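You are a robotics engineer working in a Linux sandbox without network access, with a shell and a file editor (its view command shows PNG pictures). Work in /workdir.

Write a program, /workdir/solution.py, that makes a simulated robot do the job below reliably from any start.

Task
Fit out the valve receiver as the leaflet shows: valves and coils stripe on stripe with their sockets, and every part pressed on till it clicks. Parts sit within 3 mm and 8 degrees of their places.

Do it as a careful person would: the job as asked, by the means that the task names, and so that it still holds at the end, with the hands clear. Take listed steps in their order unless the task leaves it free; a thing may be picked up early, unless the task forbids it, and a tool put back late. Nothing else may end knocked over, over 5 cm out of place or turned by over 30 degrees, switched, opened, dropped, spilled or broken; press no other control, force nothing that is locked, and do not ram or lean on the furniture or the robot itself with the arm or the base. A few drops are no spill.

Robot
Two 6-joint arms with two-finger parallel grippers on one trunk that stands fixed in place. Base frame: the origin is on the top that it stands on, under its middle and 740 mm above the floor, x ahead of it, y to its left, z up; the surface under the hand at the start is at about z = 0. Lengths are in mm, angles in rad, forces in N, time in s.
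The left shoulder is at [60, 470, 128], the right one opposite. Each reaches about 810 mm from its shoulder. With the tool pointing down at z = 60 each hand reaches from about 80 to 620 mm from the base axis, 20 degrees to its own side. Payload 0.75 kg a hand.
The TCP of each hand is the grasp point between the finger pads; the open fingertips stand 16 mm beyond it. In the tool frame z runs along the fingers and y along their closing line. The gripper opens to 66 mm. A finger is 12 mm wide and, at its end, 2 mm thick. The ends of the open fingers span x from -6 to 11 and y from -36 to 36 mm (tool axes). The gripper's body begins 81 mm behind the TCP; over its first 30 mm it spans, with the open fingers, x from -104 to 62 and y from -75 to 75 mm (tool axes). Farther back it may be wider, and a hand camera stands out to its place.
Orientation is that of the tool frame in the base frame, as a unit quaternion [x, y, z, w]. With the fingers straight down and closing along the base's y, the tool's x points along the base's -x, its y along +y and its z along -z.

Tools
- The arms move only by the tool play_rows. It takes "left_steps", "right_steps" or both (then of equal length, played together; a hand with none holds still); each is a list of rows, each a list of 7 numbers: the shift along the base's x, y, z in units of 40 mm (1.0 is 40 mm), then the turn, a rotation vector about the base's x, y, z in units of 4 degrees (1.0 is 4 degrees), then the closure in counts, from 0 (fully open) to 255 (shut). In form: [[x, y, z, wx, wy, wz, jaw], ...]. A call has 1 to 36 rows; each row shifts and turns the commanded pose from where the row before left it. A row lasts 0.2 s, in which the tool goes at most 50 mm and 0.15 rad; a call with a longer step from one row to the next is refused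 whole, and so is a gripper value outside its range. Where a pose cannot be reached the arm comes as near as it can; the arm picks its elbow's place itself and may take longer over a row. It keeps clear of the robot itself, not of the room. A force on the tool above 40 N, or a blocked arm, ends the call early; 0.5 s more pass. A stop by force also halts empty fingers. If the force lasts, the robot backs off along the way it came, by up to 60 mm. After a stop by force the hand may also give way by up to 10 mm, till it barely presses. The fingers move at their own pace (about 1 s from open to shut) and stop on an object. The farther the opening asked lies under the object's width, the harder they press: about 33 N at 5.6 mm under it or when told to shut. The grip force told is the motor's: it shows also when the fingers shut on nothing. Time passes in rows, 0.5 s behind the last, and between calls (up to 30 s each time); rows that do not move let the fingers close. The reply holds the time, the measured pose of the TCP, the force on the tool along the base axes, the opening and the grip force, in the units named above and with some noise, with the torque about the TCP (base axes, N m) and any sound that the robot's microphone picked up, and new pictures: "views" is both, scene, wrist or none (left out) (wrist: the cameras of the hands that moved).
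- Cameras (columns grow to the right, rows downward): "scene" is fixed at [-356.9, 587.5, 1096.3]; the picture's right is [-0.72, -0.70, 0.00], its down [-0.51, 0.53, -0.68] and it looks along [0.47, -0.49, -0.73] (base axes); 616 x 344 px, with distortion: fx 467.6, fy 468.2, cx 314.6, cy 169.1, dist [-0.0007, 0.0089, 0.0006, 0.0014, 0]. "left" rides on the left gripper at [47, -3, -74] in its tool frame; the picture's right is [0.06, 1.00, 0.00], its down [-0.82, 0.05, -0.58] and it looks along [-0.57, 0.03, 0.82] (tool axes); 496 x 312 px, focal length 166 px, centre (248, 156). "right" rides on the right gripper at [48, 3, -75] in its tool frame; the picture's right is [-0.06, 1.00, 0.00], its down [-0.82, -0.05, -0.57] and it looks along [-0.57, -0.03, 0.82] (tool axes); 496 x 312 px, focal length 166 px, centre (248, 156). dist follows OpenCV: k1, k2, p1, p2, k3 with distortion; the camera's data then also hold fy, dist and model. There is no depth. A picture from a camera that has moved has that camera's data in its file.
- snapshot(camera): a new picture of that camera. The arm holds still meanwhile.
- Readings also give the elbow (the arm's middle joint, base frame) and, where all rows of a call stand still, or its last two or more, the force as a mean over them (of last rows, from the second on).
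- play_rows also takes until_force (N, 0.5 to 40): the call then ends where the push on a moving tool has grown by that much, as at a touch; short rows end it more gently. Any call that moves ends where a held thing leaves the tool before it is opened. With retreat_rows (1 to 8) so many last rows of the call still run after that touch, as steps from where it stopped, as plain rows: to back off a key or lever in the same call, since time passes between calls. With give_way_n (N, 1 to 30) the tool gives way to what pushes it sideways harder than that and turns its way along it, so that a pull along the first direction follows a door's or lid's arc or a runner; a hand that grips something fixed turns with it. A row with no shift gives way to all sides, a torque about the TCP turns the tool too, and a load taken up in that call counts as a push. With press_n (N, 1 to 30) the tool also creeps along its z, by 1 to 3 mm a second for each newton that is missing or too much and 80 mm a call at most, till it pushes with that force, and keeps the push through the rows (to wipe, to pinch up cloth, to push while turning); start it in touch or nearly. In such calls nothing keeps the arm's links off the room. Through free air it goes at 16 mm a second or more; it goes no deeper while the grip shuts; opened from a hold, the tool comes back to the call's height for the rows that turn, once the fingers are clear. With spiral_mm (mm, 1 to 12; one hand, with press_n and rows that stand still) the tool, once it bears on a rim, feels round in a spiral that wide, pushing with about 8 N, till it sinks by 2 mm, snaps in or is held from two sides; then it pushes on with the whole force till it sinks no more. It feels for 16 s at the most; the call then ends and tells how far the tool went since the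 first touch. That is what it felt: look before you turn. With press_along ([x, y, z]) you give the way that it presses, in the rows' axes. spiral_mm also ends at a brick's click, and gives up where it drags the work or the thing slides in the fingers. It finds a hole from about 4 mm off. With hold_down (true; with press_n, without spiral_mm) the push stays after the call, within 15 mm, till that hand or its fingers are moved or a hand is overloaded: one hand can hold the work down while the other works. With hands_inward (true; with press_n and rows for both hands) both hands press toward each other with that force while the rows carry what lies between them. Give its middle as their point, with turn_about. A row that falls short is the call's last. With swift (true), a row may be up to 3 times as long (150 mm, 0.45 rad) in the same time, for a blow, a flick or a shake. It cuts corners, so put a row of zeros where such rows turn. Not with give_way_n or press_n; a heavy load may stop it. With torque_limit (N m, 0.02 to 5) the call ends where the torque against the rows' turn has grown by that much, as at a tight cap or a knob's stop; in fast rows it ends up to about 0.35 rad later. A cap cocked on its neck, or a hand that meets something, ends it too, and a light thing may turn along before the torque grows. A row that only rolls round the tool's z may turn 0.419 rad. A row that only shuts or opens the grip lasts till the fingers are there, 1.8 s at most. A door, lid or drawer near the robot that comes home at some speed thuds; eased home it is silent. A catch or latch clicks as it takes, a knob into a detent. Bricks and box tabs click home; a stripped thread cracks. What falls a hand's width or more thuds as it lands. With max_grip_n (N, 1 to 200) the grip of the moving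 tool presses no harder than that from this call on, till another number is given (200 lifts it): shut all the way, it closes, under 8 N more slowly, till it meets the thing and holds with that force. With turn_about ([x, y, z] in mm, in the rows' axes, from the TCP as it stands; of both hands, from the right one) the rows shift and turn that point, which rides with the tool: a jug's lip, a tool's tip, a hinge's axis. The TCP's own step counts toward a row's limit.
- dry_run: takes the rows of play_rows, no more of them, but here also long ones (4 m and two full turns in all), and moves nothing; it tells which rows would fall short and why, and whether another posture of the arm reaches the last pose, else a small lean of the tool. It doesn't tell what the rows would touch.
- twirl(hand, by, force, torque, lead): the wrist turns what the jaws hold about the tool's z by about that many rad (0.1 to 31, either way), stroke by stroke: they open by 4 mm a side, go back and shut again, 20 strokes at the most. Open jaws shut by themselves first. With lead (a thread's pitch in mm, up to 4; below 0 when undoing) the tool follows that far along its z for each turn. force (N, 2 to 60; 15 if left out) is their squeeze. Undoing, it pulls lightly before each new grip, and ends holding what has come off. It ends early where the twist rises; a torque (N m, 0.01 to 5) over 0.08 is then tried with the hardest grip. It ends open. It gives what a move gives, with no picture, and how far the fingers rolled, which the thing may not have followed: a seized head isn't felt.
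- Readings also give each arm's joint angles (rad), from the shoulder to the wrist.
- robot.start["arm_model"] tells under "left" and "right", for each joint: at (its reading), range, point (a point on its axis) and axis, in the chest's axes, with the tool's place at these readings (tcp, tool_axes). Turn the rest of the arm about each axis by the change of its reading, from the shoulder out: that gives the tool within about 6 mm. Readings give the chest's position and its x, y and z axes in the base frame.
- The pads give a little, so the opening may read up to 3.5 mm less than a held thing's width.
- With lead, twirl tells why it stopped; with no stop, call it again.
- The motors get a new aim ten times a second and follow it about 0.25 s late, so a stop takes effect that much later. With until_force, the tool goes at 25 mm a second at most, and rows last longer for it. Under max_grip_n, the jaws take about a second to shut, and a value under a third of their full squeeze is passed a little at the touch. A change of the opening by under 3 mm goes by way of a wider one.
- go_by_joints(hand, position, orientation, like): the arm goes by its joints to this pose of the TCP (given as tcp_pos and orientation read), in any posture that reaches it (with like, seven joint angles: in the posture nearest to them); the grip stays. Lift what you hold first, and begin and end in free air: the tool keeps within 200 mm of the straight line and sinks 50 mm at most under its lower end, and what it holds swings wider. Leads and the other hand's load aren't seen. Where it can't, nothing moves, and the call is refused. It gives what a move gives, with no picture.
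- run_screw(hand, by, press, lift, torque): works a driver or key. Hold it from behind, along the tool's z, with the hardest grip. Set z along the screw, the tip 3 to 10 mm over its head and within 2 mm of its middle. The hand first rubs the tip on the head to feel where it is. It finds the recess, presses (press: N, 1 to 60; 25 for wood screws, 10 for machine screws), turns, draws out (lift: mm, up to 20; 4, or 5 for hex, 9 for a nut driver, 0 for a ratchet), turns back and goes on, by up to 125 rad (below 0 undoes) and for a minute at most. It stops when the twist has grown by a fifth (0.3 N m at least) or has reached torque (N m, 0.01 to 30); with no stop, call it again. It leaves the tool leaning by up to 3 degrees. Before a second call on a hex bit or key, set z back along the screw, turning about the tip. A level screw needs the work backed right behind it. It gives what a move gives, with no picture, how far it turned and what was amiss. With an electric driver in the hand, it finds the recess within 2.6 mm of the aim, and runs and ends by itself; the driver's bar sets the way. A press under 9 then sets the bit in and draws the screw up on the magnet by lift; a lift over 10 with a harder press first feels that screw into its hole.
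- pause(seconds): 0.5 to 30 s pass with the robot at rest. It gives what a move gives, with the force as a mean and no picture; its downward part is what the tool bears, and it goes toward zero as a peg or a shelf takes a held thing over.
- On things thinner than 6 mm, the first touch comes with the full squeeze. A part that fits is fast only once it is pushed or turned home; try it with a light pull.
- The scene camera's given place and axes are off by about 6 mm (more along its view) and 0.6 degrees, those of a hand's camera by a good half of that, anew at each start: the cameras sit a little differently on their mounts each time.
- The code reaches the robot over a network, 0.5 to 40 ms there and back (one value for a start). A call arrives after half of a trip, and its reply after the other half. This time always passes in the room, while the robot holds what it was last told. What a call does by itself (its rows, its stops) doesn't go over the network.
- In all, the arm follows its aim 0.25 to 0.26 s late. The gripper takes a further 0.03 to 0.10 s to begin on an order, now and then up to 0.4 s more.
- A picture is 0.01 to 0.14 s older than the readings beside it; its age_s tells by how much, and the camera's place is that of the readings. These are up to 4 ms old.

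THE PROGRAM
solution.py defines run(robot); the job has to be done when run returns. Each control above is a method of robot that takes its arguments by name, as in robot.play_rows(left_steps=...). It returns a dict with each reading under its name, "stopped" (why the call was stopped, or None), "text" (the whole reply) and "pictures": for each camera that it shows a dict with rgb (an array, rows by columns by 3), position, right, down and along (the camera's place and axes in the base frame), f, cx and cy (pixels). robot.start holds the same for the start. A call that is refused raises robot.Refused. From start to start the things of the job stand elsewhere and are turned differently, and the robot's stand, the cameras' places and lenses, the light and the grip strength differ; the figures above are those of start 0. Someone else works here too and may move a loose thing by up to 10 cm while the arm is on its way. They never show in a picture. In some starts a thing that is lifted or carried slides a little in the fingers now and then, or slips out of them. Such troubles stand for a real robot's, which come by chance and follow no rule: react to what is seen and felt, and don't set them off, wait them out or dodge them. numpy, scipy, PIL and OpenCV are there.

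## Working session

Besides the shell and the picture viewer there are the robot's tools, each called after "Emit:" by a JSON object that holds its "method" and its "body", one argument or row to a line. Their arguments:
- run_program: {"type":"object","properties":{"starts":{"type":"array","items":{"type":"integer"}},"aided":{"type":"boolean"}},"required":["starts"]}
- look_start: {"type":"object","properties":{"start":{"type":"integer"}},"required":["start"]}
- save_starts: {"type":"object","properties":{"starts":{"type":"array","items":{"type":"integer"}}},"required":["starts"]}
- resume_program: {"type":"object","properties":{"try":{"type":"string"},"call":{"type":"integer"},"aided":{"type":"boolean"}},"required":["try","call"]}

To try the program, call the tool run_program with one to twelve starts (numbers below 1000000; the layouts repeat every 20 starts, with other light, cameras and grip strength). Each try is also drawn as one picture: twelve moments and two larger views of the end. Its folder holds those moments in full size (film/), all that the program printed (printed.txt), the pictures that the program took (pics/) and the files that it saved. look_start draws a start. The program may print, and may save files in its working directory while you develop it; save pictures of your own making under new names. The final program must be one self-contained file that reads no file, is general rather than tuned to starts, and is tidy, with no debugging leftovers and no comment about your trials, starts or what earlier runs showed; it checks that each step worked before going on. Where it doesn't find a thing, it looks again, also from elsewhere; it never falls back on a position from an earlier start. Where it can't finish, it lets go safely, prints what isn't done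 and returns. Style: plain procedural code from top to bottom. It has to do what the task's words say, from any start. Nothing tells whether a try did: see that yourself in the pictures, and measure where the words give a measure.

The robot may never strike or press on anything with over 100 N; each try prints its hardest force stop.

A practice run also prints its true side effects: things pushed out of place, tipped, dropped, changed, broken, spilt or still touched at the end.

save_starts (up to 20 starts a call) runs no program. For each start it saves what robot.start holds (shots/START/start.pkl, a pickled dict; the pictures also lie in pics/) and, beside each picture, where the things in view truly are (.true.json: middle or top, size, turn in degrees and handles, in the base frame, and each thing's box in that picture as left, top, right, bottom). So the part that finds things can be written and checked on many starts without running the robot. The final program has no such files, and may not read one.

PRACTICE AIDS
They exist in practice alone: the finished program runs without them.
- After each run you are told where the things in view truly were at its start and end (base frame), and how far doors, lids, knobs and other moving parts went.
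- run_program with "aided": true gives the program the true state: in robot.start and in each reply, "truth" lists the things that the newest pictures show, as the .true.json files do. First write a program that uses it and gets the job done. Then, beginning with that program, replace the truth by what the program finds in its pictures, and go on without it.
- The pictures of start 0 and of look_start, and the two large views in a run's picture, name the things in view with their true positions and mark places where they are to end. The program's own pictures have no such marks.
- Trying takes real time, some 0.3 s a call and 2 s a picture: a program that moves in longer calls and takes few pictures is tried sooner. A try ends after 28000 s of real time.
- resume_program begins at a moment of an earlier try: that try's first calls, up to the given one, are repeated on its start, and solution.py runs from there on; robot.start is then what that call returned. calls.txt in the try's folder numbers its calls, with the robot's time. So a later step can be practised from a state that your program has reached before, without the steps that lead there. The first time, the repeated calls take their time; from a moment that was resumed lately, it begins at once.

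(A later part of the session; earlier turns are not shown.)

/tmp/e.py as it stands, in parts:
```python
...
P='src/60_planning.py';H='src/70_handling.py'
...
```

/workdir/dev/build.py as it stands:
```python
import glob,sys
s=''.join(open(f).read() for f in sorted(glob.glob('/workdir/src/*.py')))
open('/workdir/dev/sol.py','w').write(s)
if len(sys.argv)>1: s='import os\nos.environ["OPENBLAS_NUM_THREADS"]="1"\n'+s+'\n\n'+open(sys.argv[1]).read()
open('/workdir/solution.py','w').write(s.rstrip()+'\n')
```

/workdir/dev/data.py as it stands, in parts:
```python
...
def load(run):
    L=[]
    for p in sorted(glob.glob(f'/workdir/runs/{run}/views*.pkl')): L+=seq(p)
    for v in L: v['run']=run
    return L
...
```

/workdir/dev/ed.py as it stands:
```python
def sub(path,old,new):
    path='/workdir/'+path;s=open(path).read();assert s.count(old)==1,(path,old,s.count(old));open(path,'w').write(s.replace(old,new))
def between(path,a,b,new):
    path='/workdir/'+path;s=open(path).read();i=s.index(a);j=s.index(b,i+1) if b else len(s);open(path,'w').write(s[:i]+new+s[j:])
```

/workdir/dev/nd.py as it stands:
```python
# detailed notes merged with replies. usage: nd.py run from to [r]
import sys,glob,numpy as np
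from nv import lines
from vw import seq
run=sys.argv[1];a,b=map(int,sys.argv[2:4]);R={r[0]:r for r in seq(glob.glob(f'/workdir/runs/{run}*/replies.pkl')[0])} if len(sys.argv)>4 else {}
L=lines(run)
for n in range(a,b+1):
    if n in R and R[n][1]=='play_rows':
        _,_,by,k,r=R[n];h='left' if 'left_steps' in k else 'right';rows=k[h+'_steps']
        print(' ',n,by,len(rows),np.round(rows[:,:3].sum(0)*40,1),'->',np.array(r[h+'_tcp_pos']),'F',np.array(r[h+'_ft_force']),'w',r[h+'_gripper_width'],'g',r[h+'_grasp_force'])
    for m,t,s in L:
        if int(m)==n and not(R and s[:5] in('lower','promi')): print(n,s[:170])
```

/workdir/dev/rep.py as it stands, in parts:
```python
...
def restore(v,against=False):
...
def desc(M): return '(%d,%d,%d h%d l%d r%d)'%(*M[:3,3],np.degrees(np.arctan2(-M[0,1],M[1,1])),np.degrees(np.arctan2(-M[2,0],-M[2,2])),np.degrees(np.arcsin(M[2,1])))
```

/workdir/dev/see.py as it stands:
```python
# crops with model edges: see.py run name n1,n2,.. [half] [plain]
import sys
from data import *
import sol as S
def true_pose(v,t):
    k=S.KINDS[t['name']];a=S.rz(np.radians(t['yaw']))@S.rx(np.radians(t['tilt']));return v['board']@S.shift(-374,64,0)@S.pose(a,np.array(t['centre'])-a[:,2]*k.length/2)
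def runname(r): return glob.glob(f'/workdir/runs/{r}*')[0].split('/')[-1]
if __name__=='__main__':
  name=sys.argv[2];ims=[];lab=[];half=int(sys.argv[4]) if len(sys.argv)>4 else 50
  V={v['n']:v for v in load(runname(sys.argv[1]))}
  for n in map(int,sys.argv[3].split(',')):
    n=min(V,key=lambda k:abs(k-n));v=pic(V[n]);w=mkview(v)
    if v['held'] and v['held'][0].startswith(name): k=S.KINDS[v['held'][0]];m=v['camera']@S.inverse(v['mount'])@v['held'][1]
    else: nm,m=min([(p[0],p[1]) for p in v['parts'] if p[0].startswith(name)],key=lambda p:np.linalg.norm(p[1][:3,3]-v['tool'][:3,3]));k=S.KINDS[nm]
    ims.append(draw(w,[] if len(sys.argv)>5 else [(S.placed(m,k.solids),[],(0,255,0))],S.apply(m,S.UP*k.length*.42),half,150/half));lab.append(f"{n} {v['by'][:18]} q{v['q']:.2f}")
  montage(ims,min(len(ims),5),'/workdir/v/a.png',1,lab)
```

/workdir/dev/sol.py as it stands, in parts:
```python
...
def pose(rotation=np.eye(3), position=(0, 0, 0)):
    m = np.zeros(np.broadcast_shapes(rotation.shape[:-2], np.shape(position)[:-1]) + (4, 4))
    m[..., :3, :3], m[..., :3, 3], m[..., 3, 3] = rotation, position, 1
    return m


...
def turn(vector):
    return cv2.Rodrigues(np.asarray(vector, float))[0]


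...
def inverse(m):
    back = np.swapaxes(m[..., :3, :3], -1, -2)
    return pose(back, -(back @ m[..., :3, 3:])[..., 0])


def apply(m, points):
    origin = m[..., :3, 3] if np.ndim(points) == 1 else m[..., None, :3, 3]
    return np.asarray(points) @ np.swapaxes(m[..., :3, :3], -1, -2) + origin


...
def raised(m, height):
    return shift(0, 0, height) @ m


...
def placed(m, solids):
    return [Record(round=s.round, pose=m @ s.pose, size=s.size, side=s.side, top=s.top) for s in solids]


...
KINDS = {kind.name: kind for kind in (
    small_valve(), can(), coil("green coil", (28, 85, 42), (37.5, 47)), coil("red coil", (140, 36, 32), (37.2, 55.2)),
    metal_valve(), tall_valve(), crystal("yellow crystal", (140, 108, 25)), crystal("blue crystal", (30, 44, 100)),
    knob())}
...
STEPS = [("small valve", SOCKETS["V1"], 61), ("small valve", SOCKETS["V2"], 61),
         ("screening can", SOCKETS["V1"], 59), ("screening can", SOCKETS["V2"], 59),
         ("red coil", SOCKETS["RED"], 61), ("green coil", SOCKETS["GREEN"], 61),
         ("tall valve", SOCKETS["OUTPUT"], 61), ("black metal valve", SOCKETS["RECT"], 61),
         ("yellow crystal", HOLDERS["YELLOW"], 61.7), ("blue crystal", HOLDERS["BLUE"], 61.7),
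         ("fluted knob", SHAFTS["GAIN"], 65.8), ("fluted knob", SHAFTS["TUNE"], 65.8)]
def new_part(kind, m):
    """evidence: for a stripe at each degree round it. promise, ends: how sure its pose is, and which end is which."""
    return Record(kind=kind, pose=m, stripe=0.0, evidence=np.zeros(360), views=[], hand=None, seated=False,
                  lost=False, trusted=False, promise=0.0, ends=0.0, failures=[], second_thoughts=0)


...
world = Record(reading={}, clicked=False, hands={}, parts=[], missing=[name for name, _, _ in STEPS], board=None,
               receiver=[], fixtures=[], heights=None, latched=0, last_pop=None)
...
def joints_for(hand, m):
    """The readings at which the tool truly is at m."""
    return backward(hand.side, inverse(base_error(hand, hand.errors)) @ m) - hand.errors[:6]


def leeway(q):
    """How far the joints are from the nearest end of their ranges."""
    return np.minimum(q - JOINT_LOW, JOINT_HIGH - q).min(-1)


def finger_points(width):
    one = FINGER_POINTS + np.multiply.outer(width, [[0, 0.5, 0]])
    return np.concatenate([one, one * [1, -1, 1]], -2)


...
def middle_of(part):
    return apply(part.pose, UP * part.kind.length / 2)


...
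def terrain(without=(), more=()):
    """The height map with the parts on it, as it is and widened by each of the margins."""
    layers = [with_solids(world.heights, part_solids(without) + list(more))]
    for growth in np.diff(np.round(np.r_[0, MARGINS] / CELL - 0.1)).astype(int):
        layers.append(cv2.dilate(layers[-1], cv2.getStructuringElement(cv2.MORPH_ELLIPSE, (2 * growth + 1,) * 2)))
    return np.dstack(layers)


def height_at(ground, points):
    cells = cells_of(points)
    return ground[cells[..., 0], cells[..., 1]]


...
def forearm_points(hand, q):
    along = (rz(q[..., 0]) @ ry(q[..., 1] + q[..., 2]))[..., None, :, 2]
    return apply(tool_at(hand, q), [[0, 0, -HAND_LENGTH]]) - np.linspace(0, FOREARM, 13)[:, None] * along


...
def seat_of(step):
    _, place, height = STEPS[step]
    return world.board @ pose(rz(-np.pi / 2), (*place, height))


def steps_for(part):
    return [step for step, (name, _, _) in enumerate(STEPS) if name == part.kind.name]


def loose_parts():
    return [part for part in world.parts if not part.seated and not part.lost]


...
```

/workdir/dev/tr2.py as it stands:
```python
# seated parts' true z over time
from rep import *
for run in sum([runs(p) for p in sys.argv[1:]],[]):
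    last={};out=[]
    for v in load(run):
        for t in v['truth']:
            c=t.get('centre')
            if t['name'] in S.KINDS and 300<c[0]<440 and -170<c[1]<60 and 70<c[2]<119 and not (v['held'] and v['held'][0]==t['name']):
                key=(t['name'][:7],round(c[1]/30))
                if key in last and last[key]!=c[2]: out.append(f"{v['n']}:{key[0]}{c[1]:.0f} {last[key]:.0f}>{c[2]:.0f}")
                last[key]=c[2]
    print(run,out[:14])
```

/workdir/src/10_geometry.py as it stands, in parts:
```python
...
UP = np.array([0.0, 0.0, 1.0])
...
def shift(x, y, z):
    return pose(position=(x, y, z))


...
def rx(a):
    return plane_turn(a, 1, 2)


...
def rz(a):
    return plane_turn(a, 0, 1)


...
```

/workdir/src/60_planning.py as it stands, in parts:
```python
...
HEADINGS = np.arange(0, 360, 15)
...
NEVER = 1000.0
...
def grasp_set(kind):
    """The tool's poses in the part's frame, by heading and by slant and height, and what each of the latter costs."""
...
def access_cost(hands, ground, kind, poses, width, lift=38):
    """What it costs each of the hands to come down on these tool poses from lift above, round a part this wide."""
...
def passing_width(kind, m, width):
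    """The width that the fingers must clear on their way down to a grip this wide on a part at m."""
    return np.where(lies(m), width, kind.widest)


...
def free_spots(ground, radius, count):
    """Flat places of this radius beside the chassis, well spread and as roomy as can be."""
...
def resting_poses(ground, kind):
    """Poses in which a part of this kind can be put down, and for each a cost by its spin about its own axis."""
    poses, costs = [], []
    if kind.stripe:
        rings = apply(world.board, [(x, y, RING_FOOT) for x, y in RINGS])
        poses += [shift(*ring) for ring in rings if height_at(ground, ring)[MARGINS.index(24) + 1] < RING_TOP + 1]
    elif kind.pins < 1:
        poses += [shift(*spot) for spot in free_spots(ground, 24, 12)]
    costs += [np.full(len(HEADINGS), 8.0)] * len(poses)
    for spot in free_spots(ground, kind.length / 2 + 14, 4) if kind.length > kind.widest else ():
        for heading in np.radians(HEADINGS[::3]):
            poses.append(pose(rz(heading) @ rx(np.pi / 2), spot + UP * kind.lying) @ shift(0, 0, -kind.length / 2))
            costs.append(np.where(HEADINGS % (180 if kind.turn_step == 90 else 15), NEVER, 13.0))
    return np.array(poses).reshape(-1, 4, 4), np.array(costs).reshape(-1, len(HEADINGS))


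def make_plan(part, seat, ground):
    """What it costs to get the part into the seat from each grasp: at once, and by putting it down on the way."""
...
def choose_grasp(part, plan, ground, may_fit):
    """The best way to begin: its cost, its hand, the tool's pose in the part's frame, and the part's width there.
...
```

```bash
cd /workdir; cat >> dev/dbg.py <<'E'
_map=map_room
def map_room(*a):
    _map(*a);np.save('heights.npy',world.heights.astype(np.float16))
E
python3 dev/build.py dev/dbg.py; cd dev; timeout 500 python3 fake.py 12 2>&1 | tail -5 | cut -c1-200; free -m | head -2; df -h /workdir | tail -1
```

```text
Every part is pressed home.
real 113 cpu 134 calls 456 views 107 seated 12
               total        used        free      shared  buff/cache   available
Mem:            3984         349        3524          13         346        3635
/dev/vda        252G  4.2G   78G   6% /
```

Emit:
{"method": "run_program", "body": {
  "starts": [57,58,59,72,69,70],
  "aided": true
}}

```text
start 57: the program ran to its end; ended at 1096 s after 621 calls; force stops 0; side effects: none; picture: runs/023_start57/film.png
truly, at the start (base frame, mm): small valve middle [199.0, 285.0, 15.0], turned 109.0 degrees; small valve middle [451.0, 122.0, 24.0], turned 69.0 degrees; tall valve middle [304.0, -329.0, 30.0], turned -95.0 degrees; black metal valve middle [525.0, -160.0, 25.0], turned 85.0 degrees; red coil middle [229.0, -137.0, 25.0], turned 6.0 degrees; green coil middle [557.0, -364.0, 40.0], turned 149.0 degrees; blue crystal middle [215.0, -79.0, 14.0], turned 92.0 degrees; yellow crystal middle [193.0, -363.0, 5.0], turned -67.0 degrees; screening can middle [335.0, 272.0, 20.0], turned 0.0 degrees; fluted knob middle [514.0, 2.0, 20.0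], turned -165.0 degrees; screening can middle [163.0, 3.0, 20.0], turned 78.0 degrees; fluted knob middle [504.0, 136.0, 20.0], turned 121.0 degrees; receiver chassis middle [374.0, -64.0, 65.0], turned -90.0 degrees; blue work board middle [374.0, -64.0, 13.0], turned -90.0 degrees; receiver leaflet middle [659.0, -64.0, 133.0], turned -90.0 degrees; orange t-shirt middle [278.0, 398.0, 51.0], its own corners (two of the hem, then the upper outer ends) [[279.0, 484.0, 1.0], [250.0, 446.0, 2.0], [188.0, 321.0, 2.0], [207.0, 464.0, 1.0]], the middle of its top edge [241.0, 345.0, 77.0], 11% lying open
truly, at the end (base frame, mm): tall valve middle [372.0, -50.0, 117.0], turned -90.0 degrees; black metal valve middle [366.0, -120.0, 103.0], turned -89.0 degrees; red coil middle [432.0, -12.0, 101.0], turned -89.0 degrees; green coil middle [374.0, 20.0, 101.0], turned -90.0 degrees; blue crystal middle [312.0, -24.0, 81.0], turned 90.0 degrees; yellow crystal middle [312.0, -80.0, 81.0], turned 90.0 degrees; screening can middle [432.0, 52.0, 106.0], turned 171.0 degrees; fluted knob middle [316.0, 48.0, 76.0], turned -129.0 degrees; screening can middle [432.0, -76.0, 106.0], turned 142.0 degrees; fluted knob middle [316.0, -164.0, 76.0], turned 159.0 degrees; orange t-shirt middle [278.0, 398.0, 50.0], its own corners (two of the hem, then the upper outer ends) [[279.0, 484.0, 1.0], [250.0, 446.0, 2.0], [187.0, 320.0, 1.0], [207.0, 464.0, 1.0]], the middle of its top edge [242.0, 343.0, 76.0], 11% lying open; green t-shirt middle [329.0, -518.0, 42.0], its own corners (two of the hem, then the upper outer ends) [[293.0, -397.0, 2.0], [195.0, -551.0, 11.0], [266.0, -576.0, 11.0], [343.0, -464.0, 1.0]], the middle of its top edge [277.0, -623.0, 8.0], 12% lying open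; grey caddy middle [319.0, 688.0, 21.0], turned -90.0 degrees; folded blue t-shirt middle [582.0, 387.0, 29.0], turned -89.0 degrees; folded blue t-shirt middle [588.0, 394.0, 10.0], turned -91.0 degrees; receiver chassis middle [374.0, -64.0, 65.0], turned -90.0 degrees
Every part is pressed home.
real 1123 cpu 145 calls 621 views 137 seated 12

start 58: the program ran to its end; ended at 1222 s after 626 calls; force stops 0; side effects: none; picture: runs/023_start58/film.png
truly, at the start (base frame, mm): small valve middle [231.0, -46.0, 24.0], turned -132.0 degrees; small valve middle [290.0, 247.0, 41.0], turned -40.0 degrees; tall valve middle [518.0, -258.0, 29.0], turned -150.0 degrees; black metal valve middle [315.0, -291.0, 24.0], turned 83.0 degrees; red coil middle [248.0, 43.0, 25.0], turned -178.0 degrees; green coil middle [517.0, -442.0, 16.0], turned -54.0 degrees; blue crystal middle [515.0, -13.0, 14.0], turned -49.0 degrees; yellow crystal middle [222.0, -292.0, 14.0], turned 35.0 degrees; screening can middle [401.0, 151.0, 56.0], turned 170.0 degrees; fluted knob middle [197.0, 103.0, 11.0], turned -108.0 degrees; screening can middle [500.0, 158.0, 56.0], turned -89.0 degrees; fluted knob middle [216.0, -103.0, 20.0], turned -152.0 degrees; receiver chassis middle [374.0, -64.0, 65.0], turned -90.0 degrees; blue work board middle [374.0, -64.0, 13.0], turned -90.0 degrees; green t-shirt middle [328.0, -518.0, 42.0], its own corners (two of the hem, then the upper outer ends) [[292.0, -397.0, 2.0], [195.0, -551.0, 11.0], [265.0, -576.0, 11.0], [342.0, -465.0, 1.0]], the middle of its top edge [277.0, -623.0, 8.0], 12% lying open; orange t-shirt middle [278.0, 398.0, 51.0], its own corners (two of the hem, then the upper outer ends)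 [[279.0, 484.0, 1.0], [250.0, 446.0, 2.0], [187.0, 320.0, 1.0], [208.0, 464.0, 1.0]], the middle of its top edge [241.0, 344.0, 77.0], 11% lying open
truly, at the end (base frame, mm): tall valve middle [372.0, -50.0, 117.0], turned -90.0 degrees; black metal valve middle [366.0, -120.0, 103.0], turned -90.0 degrees; red coil middle [432.0, -12.0, 101.0], turned -89.0 degrees; green coil middle [374.0, 20.0, 101.0], turned -90.0 degrees; blue crystal middle [515.0, -13.0, 14.0], turned -49.0 degrees; yellow crystal middle [312.0, -80.0, 81.0], turned 90.0 degrees; screening can middle [432.0, -76.0, 106.0], turned -22.0 degrees; fluted knob middle [316.0, -164.0, 76.0], turned -104.0 degrees; screening can middle [432.0, 52.0, 106.0], turned -67.0 degrees; fluted knob middle [316.0, 48.0, 76.0], turned -130.0 degrees; orange t-shirt middle [278.0, 398.0, 51.0], its own corners (two of the hem, then the upper outer ends) [[279.0, 484.0, 1.0], [250.0, 446.0, 2.0], [187.0, 320.0, 1.0], [208.0, 464.0, 1.0]], the middle of its top edge [241.0, 344.0, 77.0], 11% lying open; green t-shirt middle [328.0, -518.0, 42.0], its own corners (two of the hem, then the upper outer ends) [[292.0, -397.0, 2.0], [195.0, -551.0, 11.0], [265.0, -576.0, 10.0], [342.0, -465.0, 1.0]], the middle of its top edge [277.0, -623.0, 8.0], 12% lying open; grey caddy middle [319.0, 688.0, 21.0], turned -90.0 degrees; folded blue t-shirt middle [583.0, 387.0, 29.0], turned -89.0 degrees; folded blue t-shirt middle [588.0, 393.0, 10.0], turned -91.0 degrees; receiver chassis middle [374.0, -64.0, 65.0], turned -90.0 degrees
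Not fitted: blue crystal
real 1127 cpu 164 calls 626 views 156 seated 11

start 59: the program ran to its end; ended at 1405 s after 753 calls; force stops 0; side effects: none; picture: runs/023_start59/film.png
truly, at the start (base frame, mm): small valve middle [321.0, 280.0, 15.0], turned 1.0 degrees; small valve middle [202.0, 104.0, 41.0], turned -37.0 degrees; tall valve middle [506.0, -126.0, 30.0], turned 93.0 degrees; black metal valve middle [543.0, -372.0, 42.0], turned -159.0 degrees; red coil middle [179.0, -83.0, 40.0], turned -95.0 degrees; green coil middle [470.0, -281.0, 25.0], turned -89.0 degrees; blue crystal middle [210.0, -349.0, 13.0], turned -127.0 degrees; yellow crystal middle [221.0, -170.0, 14.0], turned -46.0 degrees; screening can middle [588.0, 202.0, 20.0], turned -88.0 degrees; fluted knob middle [144.0, 84.0, 11.0], turned 155.0 degrees; screening can middle [249.0, 46.0, 56.0], turned -179.0 degrees; fluted knob middle [515.0, -2.0, 20.0], turned 48.0 degrees; receiver chassis middle [374.0, -64.0, 65.0], turned -90.0 degrees; blue work board middle [374.0, -64.0, 13.0], turned -90.0 degrees; green t-shirt middle [329.0, -518.0, 42.0], its own corners (two of the hem, then the upper outer ends) [[293.0, -397.0, 2.0], [195.0, -551.0, 11.0], [266.0, -576.0, 11.0], [343.0, -464.0, 1.0]], the middle of its top edge [277.0, -623.0, 8.0], 12% lying open; receiver leaflet middle [655.0, -67.0, 133.0], turned -92.0 degrees
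truly, at the end (base frame, mm): tall valve middle [513.0, -141.0, 30.0], turned 92.0 degrees; black metal valve middle [366.0, -120.0, 103.0], turned -89.0 degrees; red coil middle [432.0, -12.0, 101.0], turned -88.0 degrees; green coil middle [374.0, 20.0, 101.0], turned -88.0 degrees; blue crystal middle [312.0, -24.0, 81.0], turned 90.0 degrees; yellow crystal middle [312.0, -80.0, 81.0], turned 90.0 degrees; screening can middle [432.0, -76.0, 106.0], turned -173.0 degrees; fluted knob middle [316.0, -164.0, 76.0], turned 50.0 degrees; screening can middle [432.0, 52.0, 106.0], turned 158.0 degrees; fluted knob middle [316.0, 48.0, 76.0], turned 141.0 degrees; orange t-shirt middle [278.0, 398.0, 51.0], its own corners (two of the hem, then the upper outer ends) [[279.0, 484.0, 1.0], [250.0, 446.0, 2.0], [187.0, 319.0, 1.0], [207.0, 464.0, 1.0]], the middle of its top edge [242.0, 344.0, 76.0], 12% lying open; green t-shirt middle [329.0, -518.0, 42.0], its own corners (two of the hem, then the upper outer ends) [[293.0, -397.0, 2.0], [195.0, -551.0, 11.0], [266.0, -576.0, 11.0], [343.0, -464.0, 1.0]], the middle of its top edge [277.0, -623.0, 8.0], 12% lying open; grey caddy middle [319.0, 688.0, 21.0], turned -90.0 degrees; folded blue t-shirt middle [582.0, 387.0, 29.0], turned -89.0 degrees; folded blue t-shirt middle [588.0, 394.0, 10.0], turned -91.0 degrees; receiver chassis middle [374.0, -64.0, 65.0], turned -90.0 degrees
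Not fitted: tall valve
real 1260 cpu 226 calls 753 views 188 seated 11

start 72: the program ran to its end; ended at 977 s after 534 calls; force stops 0; side effects: none; picture: runs/023_start72/film.png
truly, at the start (base frame, mm): small valve middle [146.0, 45.0, 15.0], turned -10.0 degrees; small valve middle [549.0, -85.0, 15.0], turned 2.0 degrees; tall valve middle [445.0, -369.0, 22.0], turned 75.0 degrees; black metal valve middle [550.0, -325.0, 42.0], turned 2.0 degrees; red coil middle [245.0, -71.0, 25.0], turned 34.0 degrees; green coil middle [177.0, -59.0, 40.0], turned 121.0 degrees; blue crystal middle [192.0, -304.0, 5.0], turned -10.0 degrees; yellow crystal middle [378.0, -388.0, 5.0], turned -179.0 degrees; screening can middle [557.0, 189.0, 47.0], turned -99.0 degrees; fluted knob middle [241.0, 219.0, 20.0], turned 30.0 degrees; screening can middle [488.0, 152.0, 56.0], turned 35.0 degrees; fluted knob middle [315.0, 122.0, 20.0], turned 150.0 degrees; receiver chassis middle [374.0, -64.0, 65.0], turned -90.0 degrees; blue work board middle [374.0, -64.0, 13.0], turned -90.0 degrees; green t-shirt middle [328.0, -518.0, 42.0], its own corners (two of the hem, then the upper outer ends) [[292.0, -397.0, 2.0], [195.0, -551.0, 11.0], [265.0, -576.0, 11.0], [342.0, -465.0, 1.0]], the middle of its top edge [277.0, -623.0, 8.0], 12% lying open; receiver leaflet middle [659.0, -64.0, 133.0], turned -90.0 degrees
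truly, at the end (base frame, mm): tall valve middle [372.0, -50.0, 117.0], turned -89.0 degrees; black metal valve middle [366.0, -120.0, 103.0], turned -90.0 degrees; red coil middle [432.0, -12.0, 101.0], turned -90.0 degrees; green coil middle [374.0, 20.0, 101.0], turned -90.0 degrees; blue crystal middle [312.0, -24.0, 81.0], turned -90.0 degrees; yellow crystal middle [312.0, -80.0, 81.0], turned -89.0 degrees; screening can middle [432.0, -76.0, 106.0], turned -168.0 degrees; fluted knob middle [316.0, 48.0, 76.0], turned 25.0 degrees; screening can middle [432.0, 52.0, 106.0], turned 23.0 degrees; fluted knob middle [316.0, -164.0, 76.0], turned -118.0 degrees; orange t-shirt middle [278.0, 398.0, 51.0], its own corners (two of the hem, then the upper outer ends) [[279.0, 484.0, 1.0], [250.0, 446.0, 2.0], [187.0, 320.0, 1.0], [208.0, 464.0, 1.0]], the middle of its top edge [241.0, 344.0, 77.0], 11% lying open; green t-shirt middle [329.0, -518.0, 42.0], its own corners (two of the hem, then the upper outer ends) [[292.0, -397.0, 2.0], [195.0, -550.0, 11.0], [265.0, -576.0, 11.0], [342.0, -465.0, 1.0]], the middle of its top edge [277.0, -623.0, 8.0], 12% lying open; grey caddy middle [319.0, 688.0, 21.0], turned -90.0 degrees; receiver chassis middle [374.0, -64.0, 65.0], turned -90.0 degrees; folded blue t-shirt middle [583.0, 387.0, 29.0], turned -89.0 degrees; blue work board middle [374.0, -64.0, 13.0], turned -90.0 degrees
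Every part is pressed home.
real 983 cpu 148 calls 534 views 122 seated 12

start 69: the program ran to its end; ended at 1125 s after 624 calls; force stops 0; side effects: none; picture: runs/023_start69/film.png
truly, at the start (base frame, mm): small valve middle [221.0, 74.0, 24.0], turned 25.0 degrees; small valve middle [523.0, -78.0, 24.0], turned 40.0 degrees; tall valve middle [500.0, -347.0, 30.0], turned -119.0 degrees; black metal valve middle [187.0, -257.0, 42.0], turned -52.0 degrees; red coil middle [308.0, -331.0, 25.0], turned -174.0 degrees; green coil middle [402.0, -262.0, 25.0], turned -27.0 degrees; blue crystal middle [203.0, 30.0, 10.0], turned -14.0 degrees; yellow crystal middle [174.0, -93.0, 5.0], turned -22.0 degrees; screening can middle [612.0, 182.0, 47.0], turned 8.0 degrees; fluted knob middle [110.0, 133.0, 11.0], turned 99.0 degrees; screening can middle [508.0, 7.0, 56.0], turned -62.0 degrees; fluted knob middle [247.0, -37.0, 20.0], turned -14.0 degrees; receiver chassis middle [374.0, -64.0, 65.0], turned -90.0 degrees; blue work board middle [374.0, -64.0, 13.0], turned -90.0 degrees; orange t-shirt middle [278.0, 398.0, 51.0], its own corners (two of the hem, then the upper outer ends) [[279.0, 484.0, 1.0], [250.0, 446.0, 2.0], [187.0, 320.0, 1.0], [207.0, 464.0, 1.0]], the middle of its top edge [241.0, 344.0, 77.0], 11% lying open; receiver leaflet middle [661.0, -69.0, 133.0], turned -90.0 degrees
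truly, at the end (base frame, mm): tall valve middle [372.0, -50.0, 117.0], turned -89.0 degrees; black metal valve middle [366.0, -120.0, 103.0], turned -90.0 degrees; red coil middle [432.0, -12.0, 101.0], turned -88.0 degrees; green coil middle [374.0, 20.0, 101.0], turned -90.0 degrees; blue crystal middle [312.0, -24.0, 81.0], turned 90.0 degrees; yellow crystal middle [312.0, -80.0, 81.0], turned 90.0 degrees; screening can middle [432.0, 52.0, 106.0], turned 38.0 degrees; fluted knob middle [316.0, -164.0, 76.0], turned -23.0 degrees; screening can middle [432.0, -76.0, 106.0], turned -95.0 degrees; fluted knob middle [316.0, 48.0, 76.0], turned -43.0 degrees; orange t-shirt middle [278.0, 398.0, 51.0], its own corners (two of the hem, then the upper outer ends) [[279.0, 484.0, 1.0], [250.0, 446.0, 2.0], [187.0, 320.0, 1.0], [207.0, 464.0, 1.0]], the middle of its top edge [241.0, 344.0, 77.0], 11% lying open; green t-shirt middle [329.0, -518.0, 42.0], its own corners (two of the hem, then the upper outer ends) [[293.0, -397.0, 2.0], [195.0, -551.0, 11.0], [266.0, -576.0, 11.0], [343.0, -464.0, 1.0]], the middle of its top edge [277.0, -623.0, 8.0], 12% lying open; folded blue t-shirt middle [582.0, 387.0, 29.0], turned -89.0 degrees; grey caddy middle [319.0, 688.0, 21.0], turned -90.0 degrees; folded blue t-shirt middle [588.0, 394.0, 10.0], turned -91.0 degrees; receiver chassis middle [374.0, -64.0, 65.0], turned -90.0 degrees
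Every part is pressed home.
real 1084 cpu 183 calls 624 views 146 seated 12

start 70: the program ran to its end; ended at 953 s after 546 calls; force stops 0; side effects: none; picture: runs/023_start70/film.png
truly, at the start (base frame, mm): small valve middle [501.0, 128.0, 24.0], turned 100.0 degrees; small valve middle [220.0, 201.0, 23.0], turned 66.0 degrees; tall valve middle [485.0, -351.0, 30.0], turned -18.0 degrees; black metal valve middle [544.0, -333.0, 42.0], turned 88.0 degrees; red coil middle [222.0, -13.0, 24.0], turned 82.0 degrees; green coil middle [313.0, -382.0, 16.0], turned -131.0 degrees; blue crystal middle [404.0, -355.0, 14.0], turned 127.0 degrees; yellow crystal middle [231.0, 28.0, 14.0], turned 95.0 degrees; screening can middle [519.0, 3.0, 56.0], turned 155.0 degrees; fluted knob middle [351.0, 252.0, 11.0], turned -159.0 degrees; screening can middle [437.0, 155.0, 56.0], turned -172.0 degrees; fluted knob middle [222.0, -78.0, 20.0], turned -68.0 degrees; receiver chassis middle [374.0, -64.0, 65.0], turned -90.0 degrees; blue work board middle [374.0, -64.0, 13.0], turned -90.0 degrees; orange t-shirt middle [278.0, 398.0, 51.0], its own corners (two of the hem, then the upper outer ends) [[279.0, 484.0, 1.0], [250.0, 446.0, 2.0], [187.0, 320.0, 1.0], [208.0, 464.0, 1.0]], the middle of its top edge [241.0, 344.0, 77.0], 11% lying open; green t-shirt middle [328.0, -518.0, 42.0], its own corners (two of the hem, then the upper outer ends) [[292.0, -397.0, 2.0], [195.0, -551.0, 11.0], [265.0, -576.0, 11.0], [342.0, -465.0, 1.0]], the middle of its top edge [277.0, -623.0, 8.0], 12% lying open
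truly, at the end (base frame, mm): tall valve middle [372.0, -50.0, 117.0], turned -91.0 degrees; black metal valve middle [366.0, -120.0, 103.0], turned -90.0 degrees; red coil middle [432.0, -12.0, 101.0], turned -89.0 degrees; green coil middle [374.0, 20.0, 101.0], turned -90.0 degrees; blue crystal middle [312.0, -24.0, 81.0], turned 90.0 degrees; yellow crystal middle [312.0, -80.0, 81.0], turned 90.0 degrees; screening can middle [432.0, -76.0, 106.0], turned 140.0 degrees; fluted knob middle [316.0, -164.0, 76.0], turned 66.0 degrees; screening can middle [432.0, 52.0, 106.0], turned 158.0 degrees; fluted knob middle [316.0, 48.0, 76.0], turned -72.0 degrees; orange t-shirt middle [278.0, 398.0, 51.0], its own corners (two of the hem, then the upper outer ends) [[279.0, 484.0, 1.0], [250.0, 446.0, 2.0], [187.0, 320.0, 1.0], [208.0, 464.0, 1.0]], the middle of its top edge [241.0, 344.0, 77.0], 11% lying open; green t-shirt middle [328.0, -518.0, 42.0], its own corners (two of the hem, then the upper outer ends) [[293.0, -397.0, 2.0], [195.0, -551.0, 11.0], [265.0, -576.0, 11.0], [342.0, -465.0, 1.0]], the middle of its top edge [277.0, -623.0, 8.0], 12% lying open; grey caddy middle [319.0, 688.0, 21.0], turned -90.0 degrees; folded blue t-shirt middle [583.0, 387.0, 29.0], turned -89.0 degrees; folded blue t-shirt middle [588.0, 393.0, 10.0], turned -91.0 degrees; receiver chassis middle [374.0, -64.0, 65.0], turned -90.0 degrees
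Every part is pressed home.
real 932 cpu 132 calls 546 views 124 seated 12
```

```bash
cd /workdir; cd dev; python3 tr2.py 023 | head; python3 nv.py 023_start58 | cut -c1-220 | grep -v -E "FIT" | head -30; grep -E "picked" ../runs/023_start58/notes.txt | cut -c1-200 | head -20; echo; python3 nv.py 023_start59 | cut -c1-220 | grep -E "tall|drag|early|room" | head -40
```

```text
023_start57 []
023_start58 []
023_start59 []
023_start69 ['289:screeni-76 106>107', '312:screeni-76 107>106']
023_start70 []
023_start72 []
 P50(0.84 0.79 0.78 0.75 0.75 0.71 0.70 0.68 0.72 0.71 0.70 0.61) P60(0.81 0.67 0.63) #0
60 small v 1l: .
86 small v 16r: . . o40ssl shut-2^ g |98 ring16 g sslll down
221 red coi 29l: . . o42ssl shut+0^ g |233 ring17 g sllll down
271 green c 16r: . . o62sll shut-0^ g |283 ring17 g slllll down
294 green c 1l: .
323 tall va 18r: . . o66sl shut-2^^ g |335 ring16 g ssllll down
346 tall va 7r: .
349 tall va 8r: .
375 black m 17r: . . o44sl shut-3^ g |385 ring14 g sssllll down
451 LOST blue crystal [505.5 -17.1 12.6] P466(0.75)
466 drag [-0.0 -32.0 0.0] None
466 LOST blue crystal [504.4 -17.4 14.6] P479(0.73)
479 drag [-0.0 -32.0 0.0] None
479 LOST blue crystal [504.6 -17.2 13.9] P492(0.73)
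492 drag [-0.0 -32.0 0.0] None
492 LOST blue crystal [505.0 -17.6 13.8] P504(0.74)
504 drag [-0.0 -32.0 0.0] None
504 LOST blue crystal [504.4 -17.2 14.3] P517(0.79) #10
574 drag [-0.0 -32.0 0.0] None
574 LOST blue crystal [505.1 -17.5 13.8] P587(0.75)
587 drag [-0.0 -32.0 0.0] None
587 LOST blue crystal [504.5 -17.3 14.3] P600(0.75)
600 drag [-0.0 -32.0 0.0] None
600 LOST blue crystal [504.9 -17.6 13.8] P613(0.69)
613 drag [-0.0 -32.0 0.0] None
613 LOST blue crystal [504.4 -17.2 14.1] P626(0.79)
626 drag [-0.0 -32.0 0.0] None
50 108 picked [[screening can [390.7 146.7 55.5] 0.84 1.00] [red coil [238.2 38.1 24.1] 0.79 0.09] [tall valve [508.9 -262.9 29.7] 0.78 0.44] [screening can [490.6 155.0 55.5] 0.75 1.00] [green coil [
60 159 picked [[red coil [238.5 38.2 24.3] 0.81 0.14] [black metal valve [305.9 -295.4 24.1] 0.67 0.11] [yellow crystal [212.0 -296.0 13.9] 0.63 0.82]]
466 843 picked [[blue crystal [504.4 -17.4 14.6] 0.75 0.31]]
479 877 picked [[blue crystal [504.6 -17.2 13.9] 0.73 0.51]]
492 914 picked [[blue crystal [505.0 -17.6 13.8] 0.73 0.54]]
504 949 picked [[blue crystal [504.4 -17.2 14.3] 0.74 0.29]]
517 988 picked [[blue crystal [505.1 -17.5 13.8] 0.79 0.45]]
587 1107 picked [[blue crystal [504.5 -17.3 14.3] 0.75 0.30]]
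600 1146 picked [[blue crystal [504.9 -17.6 13.8] 0.75 0.57]]
613 1183 picked [[blue crystal [504.4 -17.2 14.1] 0.69 0.27]]
626 1222 picked [[blue crystal [504.8 -17.4 14.1] 0.79 0.48]]

 P49(0.91 0.85 0.82 0.73 0.72 0.71 0.50 0.45 0.86 0.83 0.82 0.51) P66(0.66 0.49 0.62) P76(0.49) P87(0.49) #early
385 LOST tall valve [499.3 -131.2 29.7] P397(0.74)sllll
404 drag [8.3 -30.9 0.0] 1.59
406 LOST tall valve [498.8 -131.2 30.0] P419(0.74)sllll
426 drag [8.3 -30.9 0.0] 1.19
428 LOST tall valve [500.6 -134.9 29.6] P442(0.77)slllll
450 drag [8.3 -30.9 0.0] 0.86
452 LOST tall valve [502.5 -143.1 29.5] P465(0.78)sllll
472 drag [8.3 -30.9 0.0] 1.63
474 LOST tall valve [502.9 -143.2 29.5] P487(0.74) #7
642 drag [-0.0 -32.0 0.0] 1.07
644 LOST tall valve [503.3 -143.1 29.6] P657(0.74)sslll
664 drag [-0.0 -32.0 0.0] 0.92
666 LOST tall valve [503.8 -142.8 29.6] P679(0.71)slllll
687 drag [-0.0 -32.0 0.0] 0.93
689 LOST tall valve [503.8 -142.7 29.5] P702(0.73)
702 tall va 80r: . . o54sslll
715 drag [-0.0 -32.0 0.0] 1.63
717 LOST tall valve [505.0 -142.8 31.0] P730(0.70)
730 tall va 81r: . . o54
735 tall va 88r: . . o54
741 tall va 94r: .sslll
750 drag [-0.0 -32.0 0.0] 2.14
```

```bash
cd /workdir/dev; cat >> rep.py <<'E'
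def full(run,n):
    """whole world at the last view up to call n"""
    run=runname(run);V=[v for v in load(run) if v['n']<=n];hand,view=restore(V[-1]);w=S.world
    w.heights=np.load(f'/workdir/runs/{run}/heights.npy').astype(np.float32);w.hands={}
    R=[];f=open(f'/workdir/runs/{run}/replies.pkl','rb');w.reading={}
    while 1:
        try:r=pickle.load(f)
        except EOFError:break
        if r[0]<=n: w.reading.update(r[4])
    for side in ('left','right'):
        v=[v for v in V if v['side']==side][-1]
        w.hands[side]=S.Record(side=side,errors=v['errors'],held=hand.held if side==hand.side else None,grip=hand.grip if side==hand.side else np.eye(4),jaw=0,slack=np.zeros(6),idle=0,mount=v['mount'])
    for p in w.parts:
        if p.hand: p.hand=w.hands[hand.side]
    return w
def named(name): return [p for p in S.world.parts if p.kind.name.startswith(name)]
import pickle
np.set_printoptions(precision=1,suppress=True,linewidth=200)
E
cat > t_ahead.py <<'E'
# t_ahead.py run n name step
from rep import *
w=full(sys.argv[1],int(sys.argv[2]));step=int(sys.argv[4])
for part in named(sys.argv[3]):
    last=S.steps_for(part)[-1];print(part.kind.name,S.middle_of(part),part.pose[:3,2],'stripe',np.degrees(part.stripe))
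    fitted=[s for k in range(step,last) for s in S.placed(S.seat_of(k),S.KINDS[S.STEPS[k][0]].hull)]
    later=S.terrain([o for o in S.loose_parts() if S.steps_for(o)[-1]<=last],fitted);g=S.grasp_set(part.kind);H=list(w.hands.values())
    for nm,gr in (('now',S.terrain([part])),('later',later),('bare',S.terrain(w.parts))):
        a=S.access_cost(H,gr,part.kind,part.pose@g.poses,S.passing_width(part.kind,part.pose,g.width));print(nm,'access',a.min((1,2)))
    plan=S.make_plan(part,S.seat_of(last),S.terrain([part],fitted))
    for nm,gr,fit in (('now',S.terrain([part]),False),('later',later,True),('bare',S.terrain(w.parts),False)):
        c=S.choose_grasp(part,plan,gr,fit);print(nm,round(c.cost,1),c.hand.side,desc(part.pose@c.approach),S.apply(c.grasp,S.PAD)[2].round(1),c.passing)
    print('by_resting',plan.by_resting.min(),'fitting',plan.fitting.min(),'rests',len(plan.rests))
E
python3 t_ahead.py 023_start58 63 blue 0 | head -20; python3 t_ahead.py 023_start59 90 tall 0 | head -20;  python3 nv.py 023_start59 | cut -c1-220 | head -24; python3 nd.py 023_start59 87 89 | cut -c1-200 | head
```

```text
blue crystal [505.5 -17.1  12.6] [-0.8 -0.7 -0. ] stripe 0.0
now access [1000. 1000.]
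later access [1000. 1000.]
bare access [1000. 1000.]
now 1015.7 right (492,-28,0 h40 l172 r0) 30.7 20.0
later 1001.1 right (490,-30,3 h40 l132 r0) 24.7 20.0
bare 1015.7 right (492,-28,0 h40 l172 r0) 30.7 20.0
by_resting 15.567899 fitting 1.086037850725123 rests 32
tall valve [ 499.3 -131.2   29.7] [-0.   1.   0.1] stripe 168.67372169222625
now access [1000. 1000.]
later access [1000. 1000.]
bare access [1000. 1000.]
now 1012.4 right (497,-109,31 h-78 l100 r-59) 61.2 44.0
later 1003.7 right (500,-153,31 h92 l-42 r0) 19.8 33.0
bare 1012.4 right (497,-109,31 h-78 l100 r-59) 61.2 44.0
by_resting 12.439695 fitting 3.674975931283033 rests 4
 P49(0.91 0.85 0.82 0.73 0.72 0.71 0.50 0.45 0.86 0.83 0.82 0.51) P66(0.66 0.49 0.62) P76(0.49) P87(0.49) #early
87 fluted  24r: . . o48ssl shut-1^ g |98 flat11 g sll down #0
105 small v 2l: .
108 small v 6l: .53
110 small v 3l: .
112 small v 6l: . . o62ssll shut-2^ g |125 ring10 g ssllll down
136 small v 1l: . . o62ssl shut-1^ g |147 FIT1 g sll!pO . left[-0.4 0.1 0.1] #1
157 small v 27l: . . o62sll shut-1^ g |168 lay27 g.38 slll down
176 small v 17l: .
178 small v 17l: . . o60sll shut-2^ g |189 ring16 g slllll down
199 small v 7l: .
202 small v 6l: .50
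204 small v 11l: .
207 small v 6l: .51 . o62ssl shut+1^ g |218 FIT5 g sslllll!pO .51 left[-0.7 0.5 0.1] #2
232 screeni 2l: . . o66ssl shut-3^ g |243 FIT2 g sslllllllllll!pO . left[0.0 0.4 -1.5] #3
263 screeni 18l: . . o60slll shut-4^ g |275 lay18 g sll down
282 screeni 4l: . .50 o66sll shut-4^ g |293 FIT5 g sslllllllll!pO . left[-0.8 1.5 -0.7] #4
311 red coi 12r: .
314 red coi 11r: . . o65ssl shut-1^ g |325 FIT15 g ssllllpp!pO . left[0.6 0.2 -2.0] #5
341 green c 20r: . . o48sll shut-1^ g |352 ring11 g sllll down
361 green c 2r: . .48 o65sll shut-0^ g |373 FIT2 g sslll!pO . left[0.6 0.1 -1.9] #6
385 LOST tall valve [499.3 -131.2 29.7] P397(0.74)sllll
404 drag [8.3 -30.9 0.0] 1.59
406 LOST tall valve [498.8 -131.2 30.0] P419(0.74)sllll
87 picked [[small valve [318.2 276.2 14.1] 0.49 0.22]]
87 early
87 choice fluted knob 23.93 right (509,-9,30 h89 l32 r0) 6.03
89 promise 0.76
89 seen [0.1 0.2 -0.0] [-0.0 0.0 0.0] stripe 0.00 0.00 1.00
```

```bash
cd /workdir/dev; cat > t_why.py <<'E'
# t_why.py run n name : which constraint bars each grasp on bare terrain
from rep import *
w=full(sys.argv[1],int(sys.argv[2]));part=named(sys.argv[3])[int(sys.argv[4]) if len(sys.argv)>4 else 0];kind=part.kind
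gr=S.terrain(w.parts);g=S.grasp_set(kind);middles=S.pose(position=np.outer(g.height,S.UP));out=[]
def clear(layer,P): return (P[...,2]-S.height_at(gr,P)[...,layer]).min(-1)
for skew in (0,-14,14,-27,27):
    poses=middles@S.pose(S.turn(part.pose[2,:3]*np.radians(skew)))@S.inverse(middles)@g.poses;P=part.pose@poses
    for h in w.hands.values():
        for i in range(24):
            if g.cost[i,0]>=1000: continue
            for j in range(P.shape[1]):
                m=P[i,j]
                if abs(m[2,1])>0.55 or m[2,2]>-0.1: continue
                q=S.joints_for(h,m);a=S.joints_for(h,S.raised(m,38));lw=min(S.leeway(q),S.leeway(a))
                if lw<-0.15: continue
                m2=S.raised(m,0.45*kind.bite);F=S.apply(m2,S.finger_points(g.width[j]+7));B=S.apply(m2,S.BODY_POINTS)
                f=(F[:,2]-S.TIP_NEED-S.height_at(gr,F)[:,0]).min();b=[clear(l,B) for l in (0,1,2)];fa=clear(6,S.forearm_points(h,q))-50
                out.append((min(f+3,b[2]-7,fa,lw*100),h.side[0],skew,desc(m),g.slant[j],g.height[j],'lw %.2f j%d'%(lw,np.minimum(q-S.JOINT_LOW,S.JOINT_HIGH-q).argmin()),'f %.1f'%f,'b',np.round(b),'fa %.0f'%fa,B[(B[:,2]-S.height_at(gr,B)[:,2]).argmin()].round()))
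for o in sorted(out,key=lambda o:-o[0])[:14]: print('%.1f'%o[0],*o[1:])
E
python3 t_why.py 023_start58 63 blue | head -20; python3 t_why.py 023_start59 90 tall | head -20
```

```text
-1.4 r -27 (493,-21,25 h-166 l-18 r0) 72 24 lw -0.01 j2 f 0.4 b [9. 9. 9.] fa 75 [357. -32.  83.]
-2.7 r -14 (498,-19,25 h-153 l-18 r0) 72 18 lw 0.03 j2 f -5.7 b [9. 9. 9.] fa 54 [368. -60.  83.]
-2.7 r -14 (494,-23,25 h-153 l-18 r0) 72 24 lw 0.12 j5 f -5.7 b [9. 9. 9.] fa 54 [363. -64.  83.]
-2.8 r -27 (488,-26,25 h-166 l-18 r0) 72 31 lw 0.10 j2 f -5.8 b [9. 9. 9.] fa 82 [352. -36.  83.]
-3.8 r 27 (504,-19,28 h67 l28 r0) -62 18 lw 0.31 j1 f -3.7 b [26. 21.  3.] fa 40 [458. -96.  62.]
-5.7 r 27 (500,-23,28 h67 l28 r0) -62 24 lw 0.34 j1 f -8.7 b [11.  3.  3.] fa 34 [ 453. -100.   62.]
-5.8 r 27 (494,-28,28 h67 l28 r0) -62 31 lw 0.37 j1 f -8.8 b [3. 3. 3.] fa 34 [ 448. -104.   62.]
-10.8 r -14 (489,-28,25 h-153 l-18 r0) 72 31 lw 0.19 j5 f -13.8 b [9. 9. 9.] fa 57 [358. -69.  83.]
-12.0 r 0 (500,-21,25 h-139 l-18 r0) 72 18 lw -0.10 j5 f -5.7 b [10. 10. -5.] fa 54 [ 403. -132.  115.]
-18.8 r -27 (492,-25,28 h13 l28 r0) -62 31 lw 0.33 j1 f -9.1 b [ -6.  -6. -12.] fa 79 [410. -59.  63.]
-18.9 r -14 (502,-17,28 h26 l28 r0) -62 18 lw 0.32 j1 f -8.7 b [-12. -12. -12.] fa 53 [424. -57.  62.]
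-18.9 r -14 (498,-21,28 h26 l28 r0) -62 24 lw 0.35 j1 f -9.3 b [-12. -12. -12.] fa 54 [419. -61.  62.]
-19.0 r -14 (493,-26,28 h26 l28 r0) -62 31 lw 0.37 j1 f -19.1 b [-12. -12. -12.] fa 49 [414. -65.  62.]
-19.1 r 0 (503,-18,28 h40 l28 r0) -62 18 lw 0.35 j1 f -9.3 b [-12. -12. -12.] fa 47 [427. -65.  62.]
17.5 r -14 (498,-87,41 h78 l9 r0) 94 97 lw 0.17 j2 f 19.5 b [51. 51. 35.] fa 71 [ 449. -136.  155.]
9.4 r 27 (499,-166,35 h117 l37 r-15) 122 24 lw 0.48 j1 f 7.2 b [24. 24. 16.] fa 122 [ 587. -203.  104.]
0.8 r -14 (498,-96,39 h-100 l-15 r-14) -100 97 lw 0.01 j2 f 13.7 b [11. 11. 11.] fa 61 [ 435. -139.  131.]
0.6 r -14 (499,-129,36 h-100 l-15 r-14) -100 64 lw 0.24 j1 f 8.9 b [8. 8. 8.] fa 124 [ 436. -172.  128.]
-0.1 r 27 (499,-170,34 h115 l54 r-29) 138 24 lw 0.30 j5 f 3.8 b [13. 13.  7.] fa 75 [ 555. -248.   39.]
-0.2 r 27 (500,-162,35 h119 l23 r0) 108 24 lw 0.37 j1 f 12.0 b [7. 7. 7.] fa 112 [ 595. -178.  103.]
-1.8 r -14 (498,-126,37 h-101 l4 r0) -80 64 lw -0.02 j2 f 7.1 b [6. 6. 6.] fa 70 [ 419. -137.  126.]
-2.3 r 0 (495,-86,40 h90 l-2 r-15) 82 97 lw 0.28 j1 f -5.3 b [35. 35. 35.] fa 72 [423. -73. 110.]
-2.6 l 0 (499,-81,43 h-86 l59 r-14) -25 97 lw -0.03 j1 f 0.2 b [9. 9. 5.] fa 84 [571.   9.  45.]
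-3.0 r -14 (499,-119,37 h78 l-2 r0) 82 64 lw -0.03 j2 f 7.5 b [48. 48.  5.] fa 69 [ 421. -130.  125.]
-3.0 r 14 (497,-119,37 h106 l-2 r0) 82 64 lw 0.06 j2 f 6.1 b [4. 4. 4.] fa 69 [ 427. -146.  124.]
-3.3 r 27 (503,-168,32 h-60 l-15 r0) -100 24 lw 0.38 j1 f 11.7 b [4. 4. 4.] fa 143 [ 434. -199.  124.]
-3.8 r -14 (501,-123,38 h79 l23 r14) 108 64 lw 0.35 j1 f 9.2 b [3. 3. 3.] fa 133 [ 435. -172.  123.]
-4.4 r -27 (501,-121,37 h66 l9 r14) 94 64 lw 0.14 j2 f 9.4 b [15. 11.  3.] fa 67 [ 596. -143.  107.]
```

```bash
cd /workdir; cat > /tmp/e.py <<'E'
import sys;sys.path.insert(0,'/workdir/dev')
from ed import *
P='src/60_planning.py'
sub(P,'''    for spot in free_spots(ground, kind.length / 2 + 14, 4) if kind.length > kind.widest else ():
        for heading in np.radians(HEADINGS[::3]):
            poses.append(pose(rz(heading) @ rx(np.pi / 2), spot + UP * kind.lying) @ shift(0, 0, -kind.length / 2))
            costs.append(np.where(HEADINGS % (180 if kind.turn_step == 90 else 15), NEVER, 13.0))
''','''    for spot in free_spots(ground, kind.widest / 2 + 20, 5) if kind.length > kind.widest else ():
        for heading in np.radians(HEADINGS[::3]):
            m = pose(rz(heading) @ rx(np.pi / 2), spot + UP * kind.lying) @ shift(0, 0, -kind.length / 2)
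            if np.abs(height_at(ground, apply(m, kind.points))[:, :4] - spot[2]).max() < 1:
                poses.append(m)
                costs.append(np.where(HEADINGS % (180 if kind.turn_step == 90 else 15), NEVER, 13.0))
''')
E
python3 /tmp/e.py; python3 dev/build.py dev/dbg.py; cd dev; cat > t_mc.py <<'E'
# share of placements behind the chassis from which a part can be taken out
from rep import *
import time
w=full('023_start58',63);w.parts=[];gr=S.terrain();rng=np.random.default_rng(0);N=int(sys.argv[1])
for name,stand in (('blue crystal',0),('small valve',0),('tall valve',0),('screening can',0),('fluted knob',1),('red coil',1),('blue crystal',1)):
    kind=S.KINDS[name];part=S.new_part(kind,np.eye(4));t0=time.time();plan=S.make_plan(part,S.seat_of(S.steps_for(part)[-1]),gr);t1=time.time();C=[];bad=[]
    while len(C)<N:
        x,y,a=rng.uniform(495,545),rng.uniform(-180,90),rng.uniform(0,360)
        m=S.pose(S.rz(np.radians(a)),(x,y,9)) if stand else S.pose(S.rz(np.radians(a))@S.rx(np.pi/2),(x,y,9+kind.lying))@S.shift(0,0,-kind.length/2)
        P=S.apply(m,kind.points)
        if P[:,0].min()<474 or P[:,0].max()>562 or x>528: continue
        part.pose=w.board@S.shift(-374,64,0)@m
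        if (S.height_at(gr,S.apply(part.pose,kind.points))[:,0]>P[:,2]+8).any(): continue
        c=S.choose_grasp(part,plan,gr,False).cost;C.append(c)
        if c>=1000: bad.append((int(x),int(y),int(a)))
    C=np.array(C);print(name,stand,'never %.2f'%(C>=1000).mean(),'>70 %.2f'%(C>70).mean(),'median %.0f'%np.median(C),'t %.1f %.2f'%(t1-t0,(time.time()-t1)/N),len(plan.rests),bad[:7],flush=True)
E
python3 t_mc.py 40 | cut -c1-230; python3 t_ahead.py 023_start59 90 tall 0 | head -20; sed -n 1,100p ../src/10_geometry.py | grep -n "def leaning" -A6
```

```text
blue crystal 0 never 0.30 >70 0.30 median 33 t 0.3 0.03 40 [(526, -107, 14), (501, 1, 232), (499, 44, 283), (511, -139, 162), (515, -126, 32), (500, -10, 333), (515, 18, 256)]
small valve 0 never 0.00 >70 0.03 median 30 t 0.5 0.04 22 []
tall valve 0 never 0.00 >70 0.00 median 27 t 0.3 0.03 22 []
screening can 0 never 0.00 >70 0.03 median 26 t 0.7 0.05 28 []
fluted knob 1 never 0.00 >70 0.03 median 16 t 0.2 0.01 12 []
red coil 1 never 0.00 >70 0.00 median 10 t 0.5 0.03 22 []
blue crystal 1 never 0.85 >70 0.85 median 1003 t 0.3 0.04 40 [(513, 89, 300), (498, -99, 142), (513, 28, 322), (516, -135, 326), (514, -140, 220), (503, -157, 12), (497, -58, 125)]
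tall valve [ 499.3 -131.2   29.7] [-0.   1.   0.1] stripe 168.67372169222625
now access [1000. 1000.]
later access [1000. 1000.]
bare access [1000. 1000.]
now 41.4 right (498,-87,41 h78 l9 r0) 97.6 35.079636139196744
later 54.1 right (499,-129,36 h-100 l-15 r-14) 65.5 47.44699969139552
bare 41.4 right (498,-87,41 h78 l9 r0) 97.6 35.079636139196744
by_resting 12.439695 fitting 3.674975931283033 rests 28
85:def leaning(heading, lean):
86-    """Tool axes: fingers down, then leant towards the heading with the camera underneath (degrees)."""
87-    return rz(np.radians(heading)) @ ry(np.pi - np.radians(lean))
88-
89-
90-# ---------------------------------------------------------------- solids
91-
```

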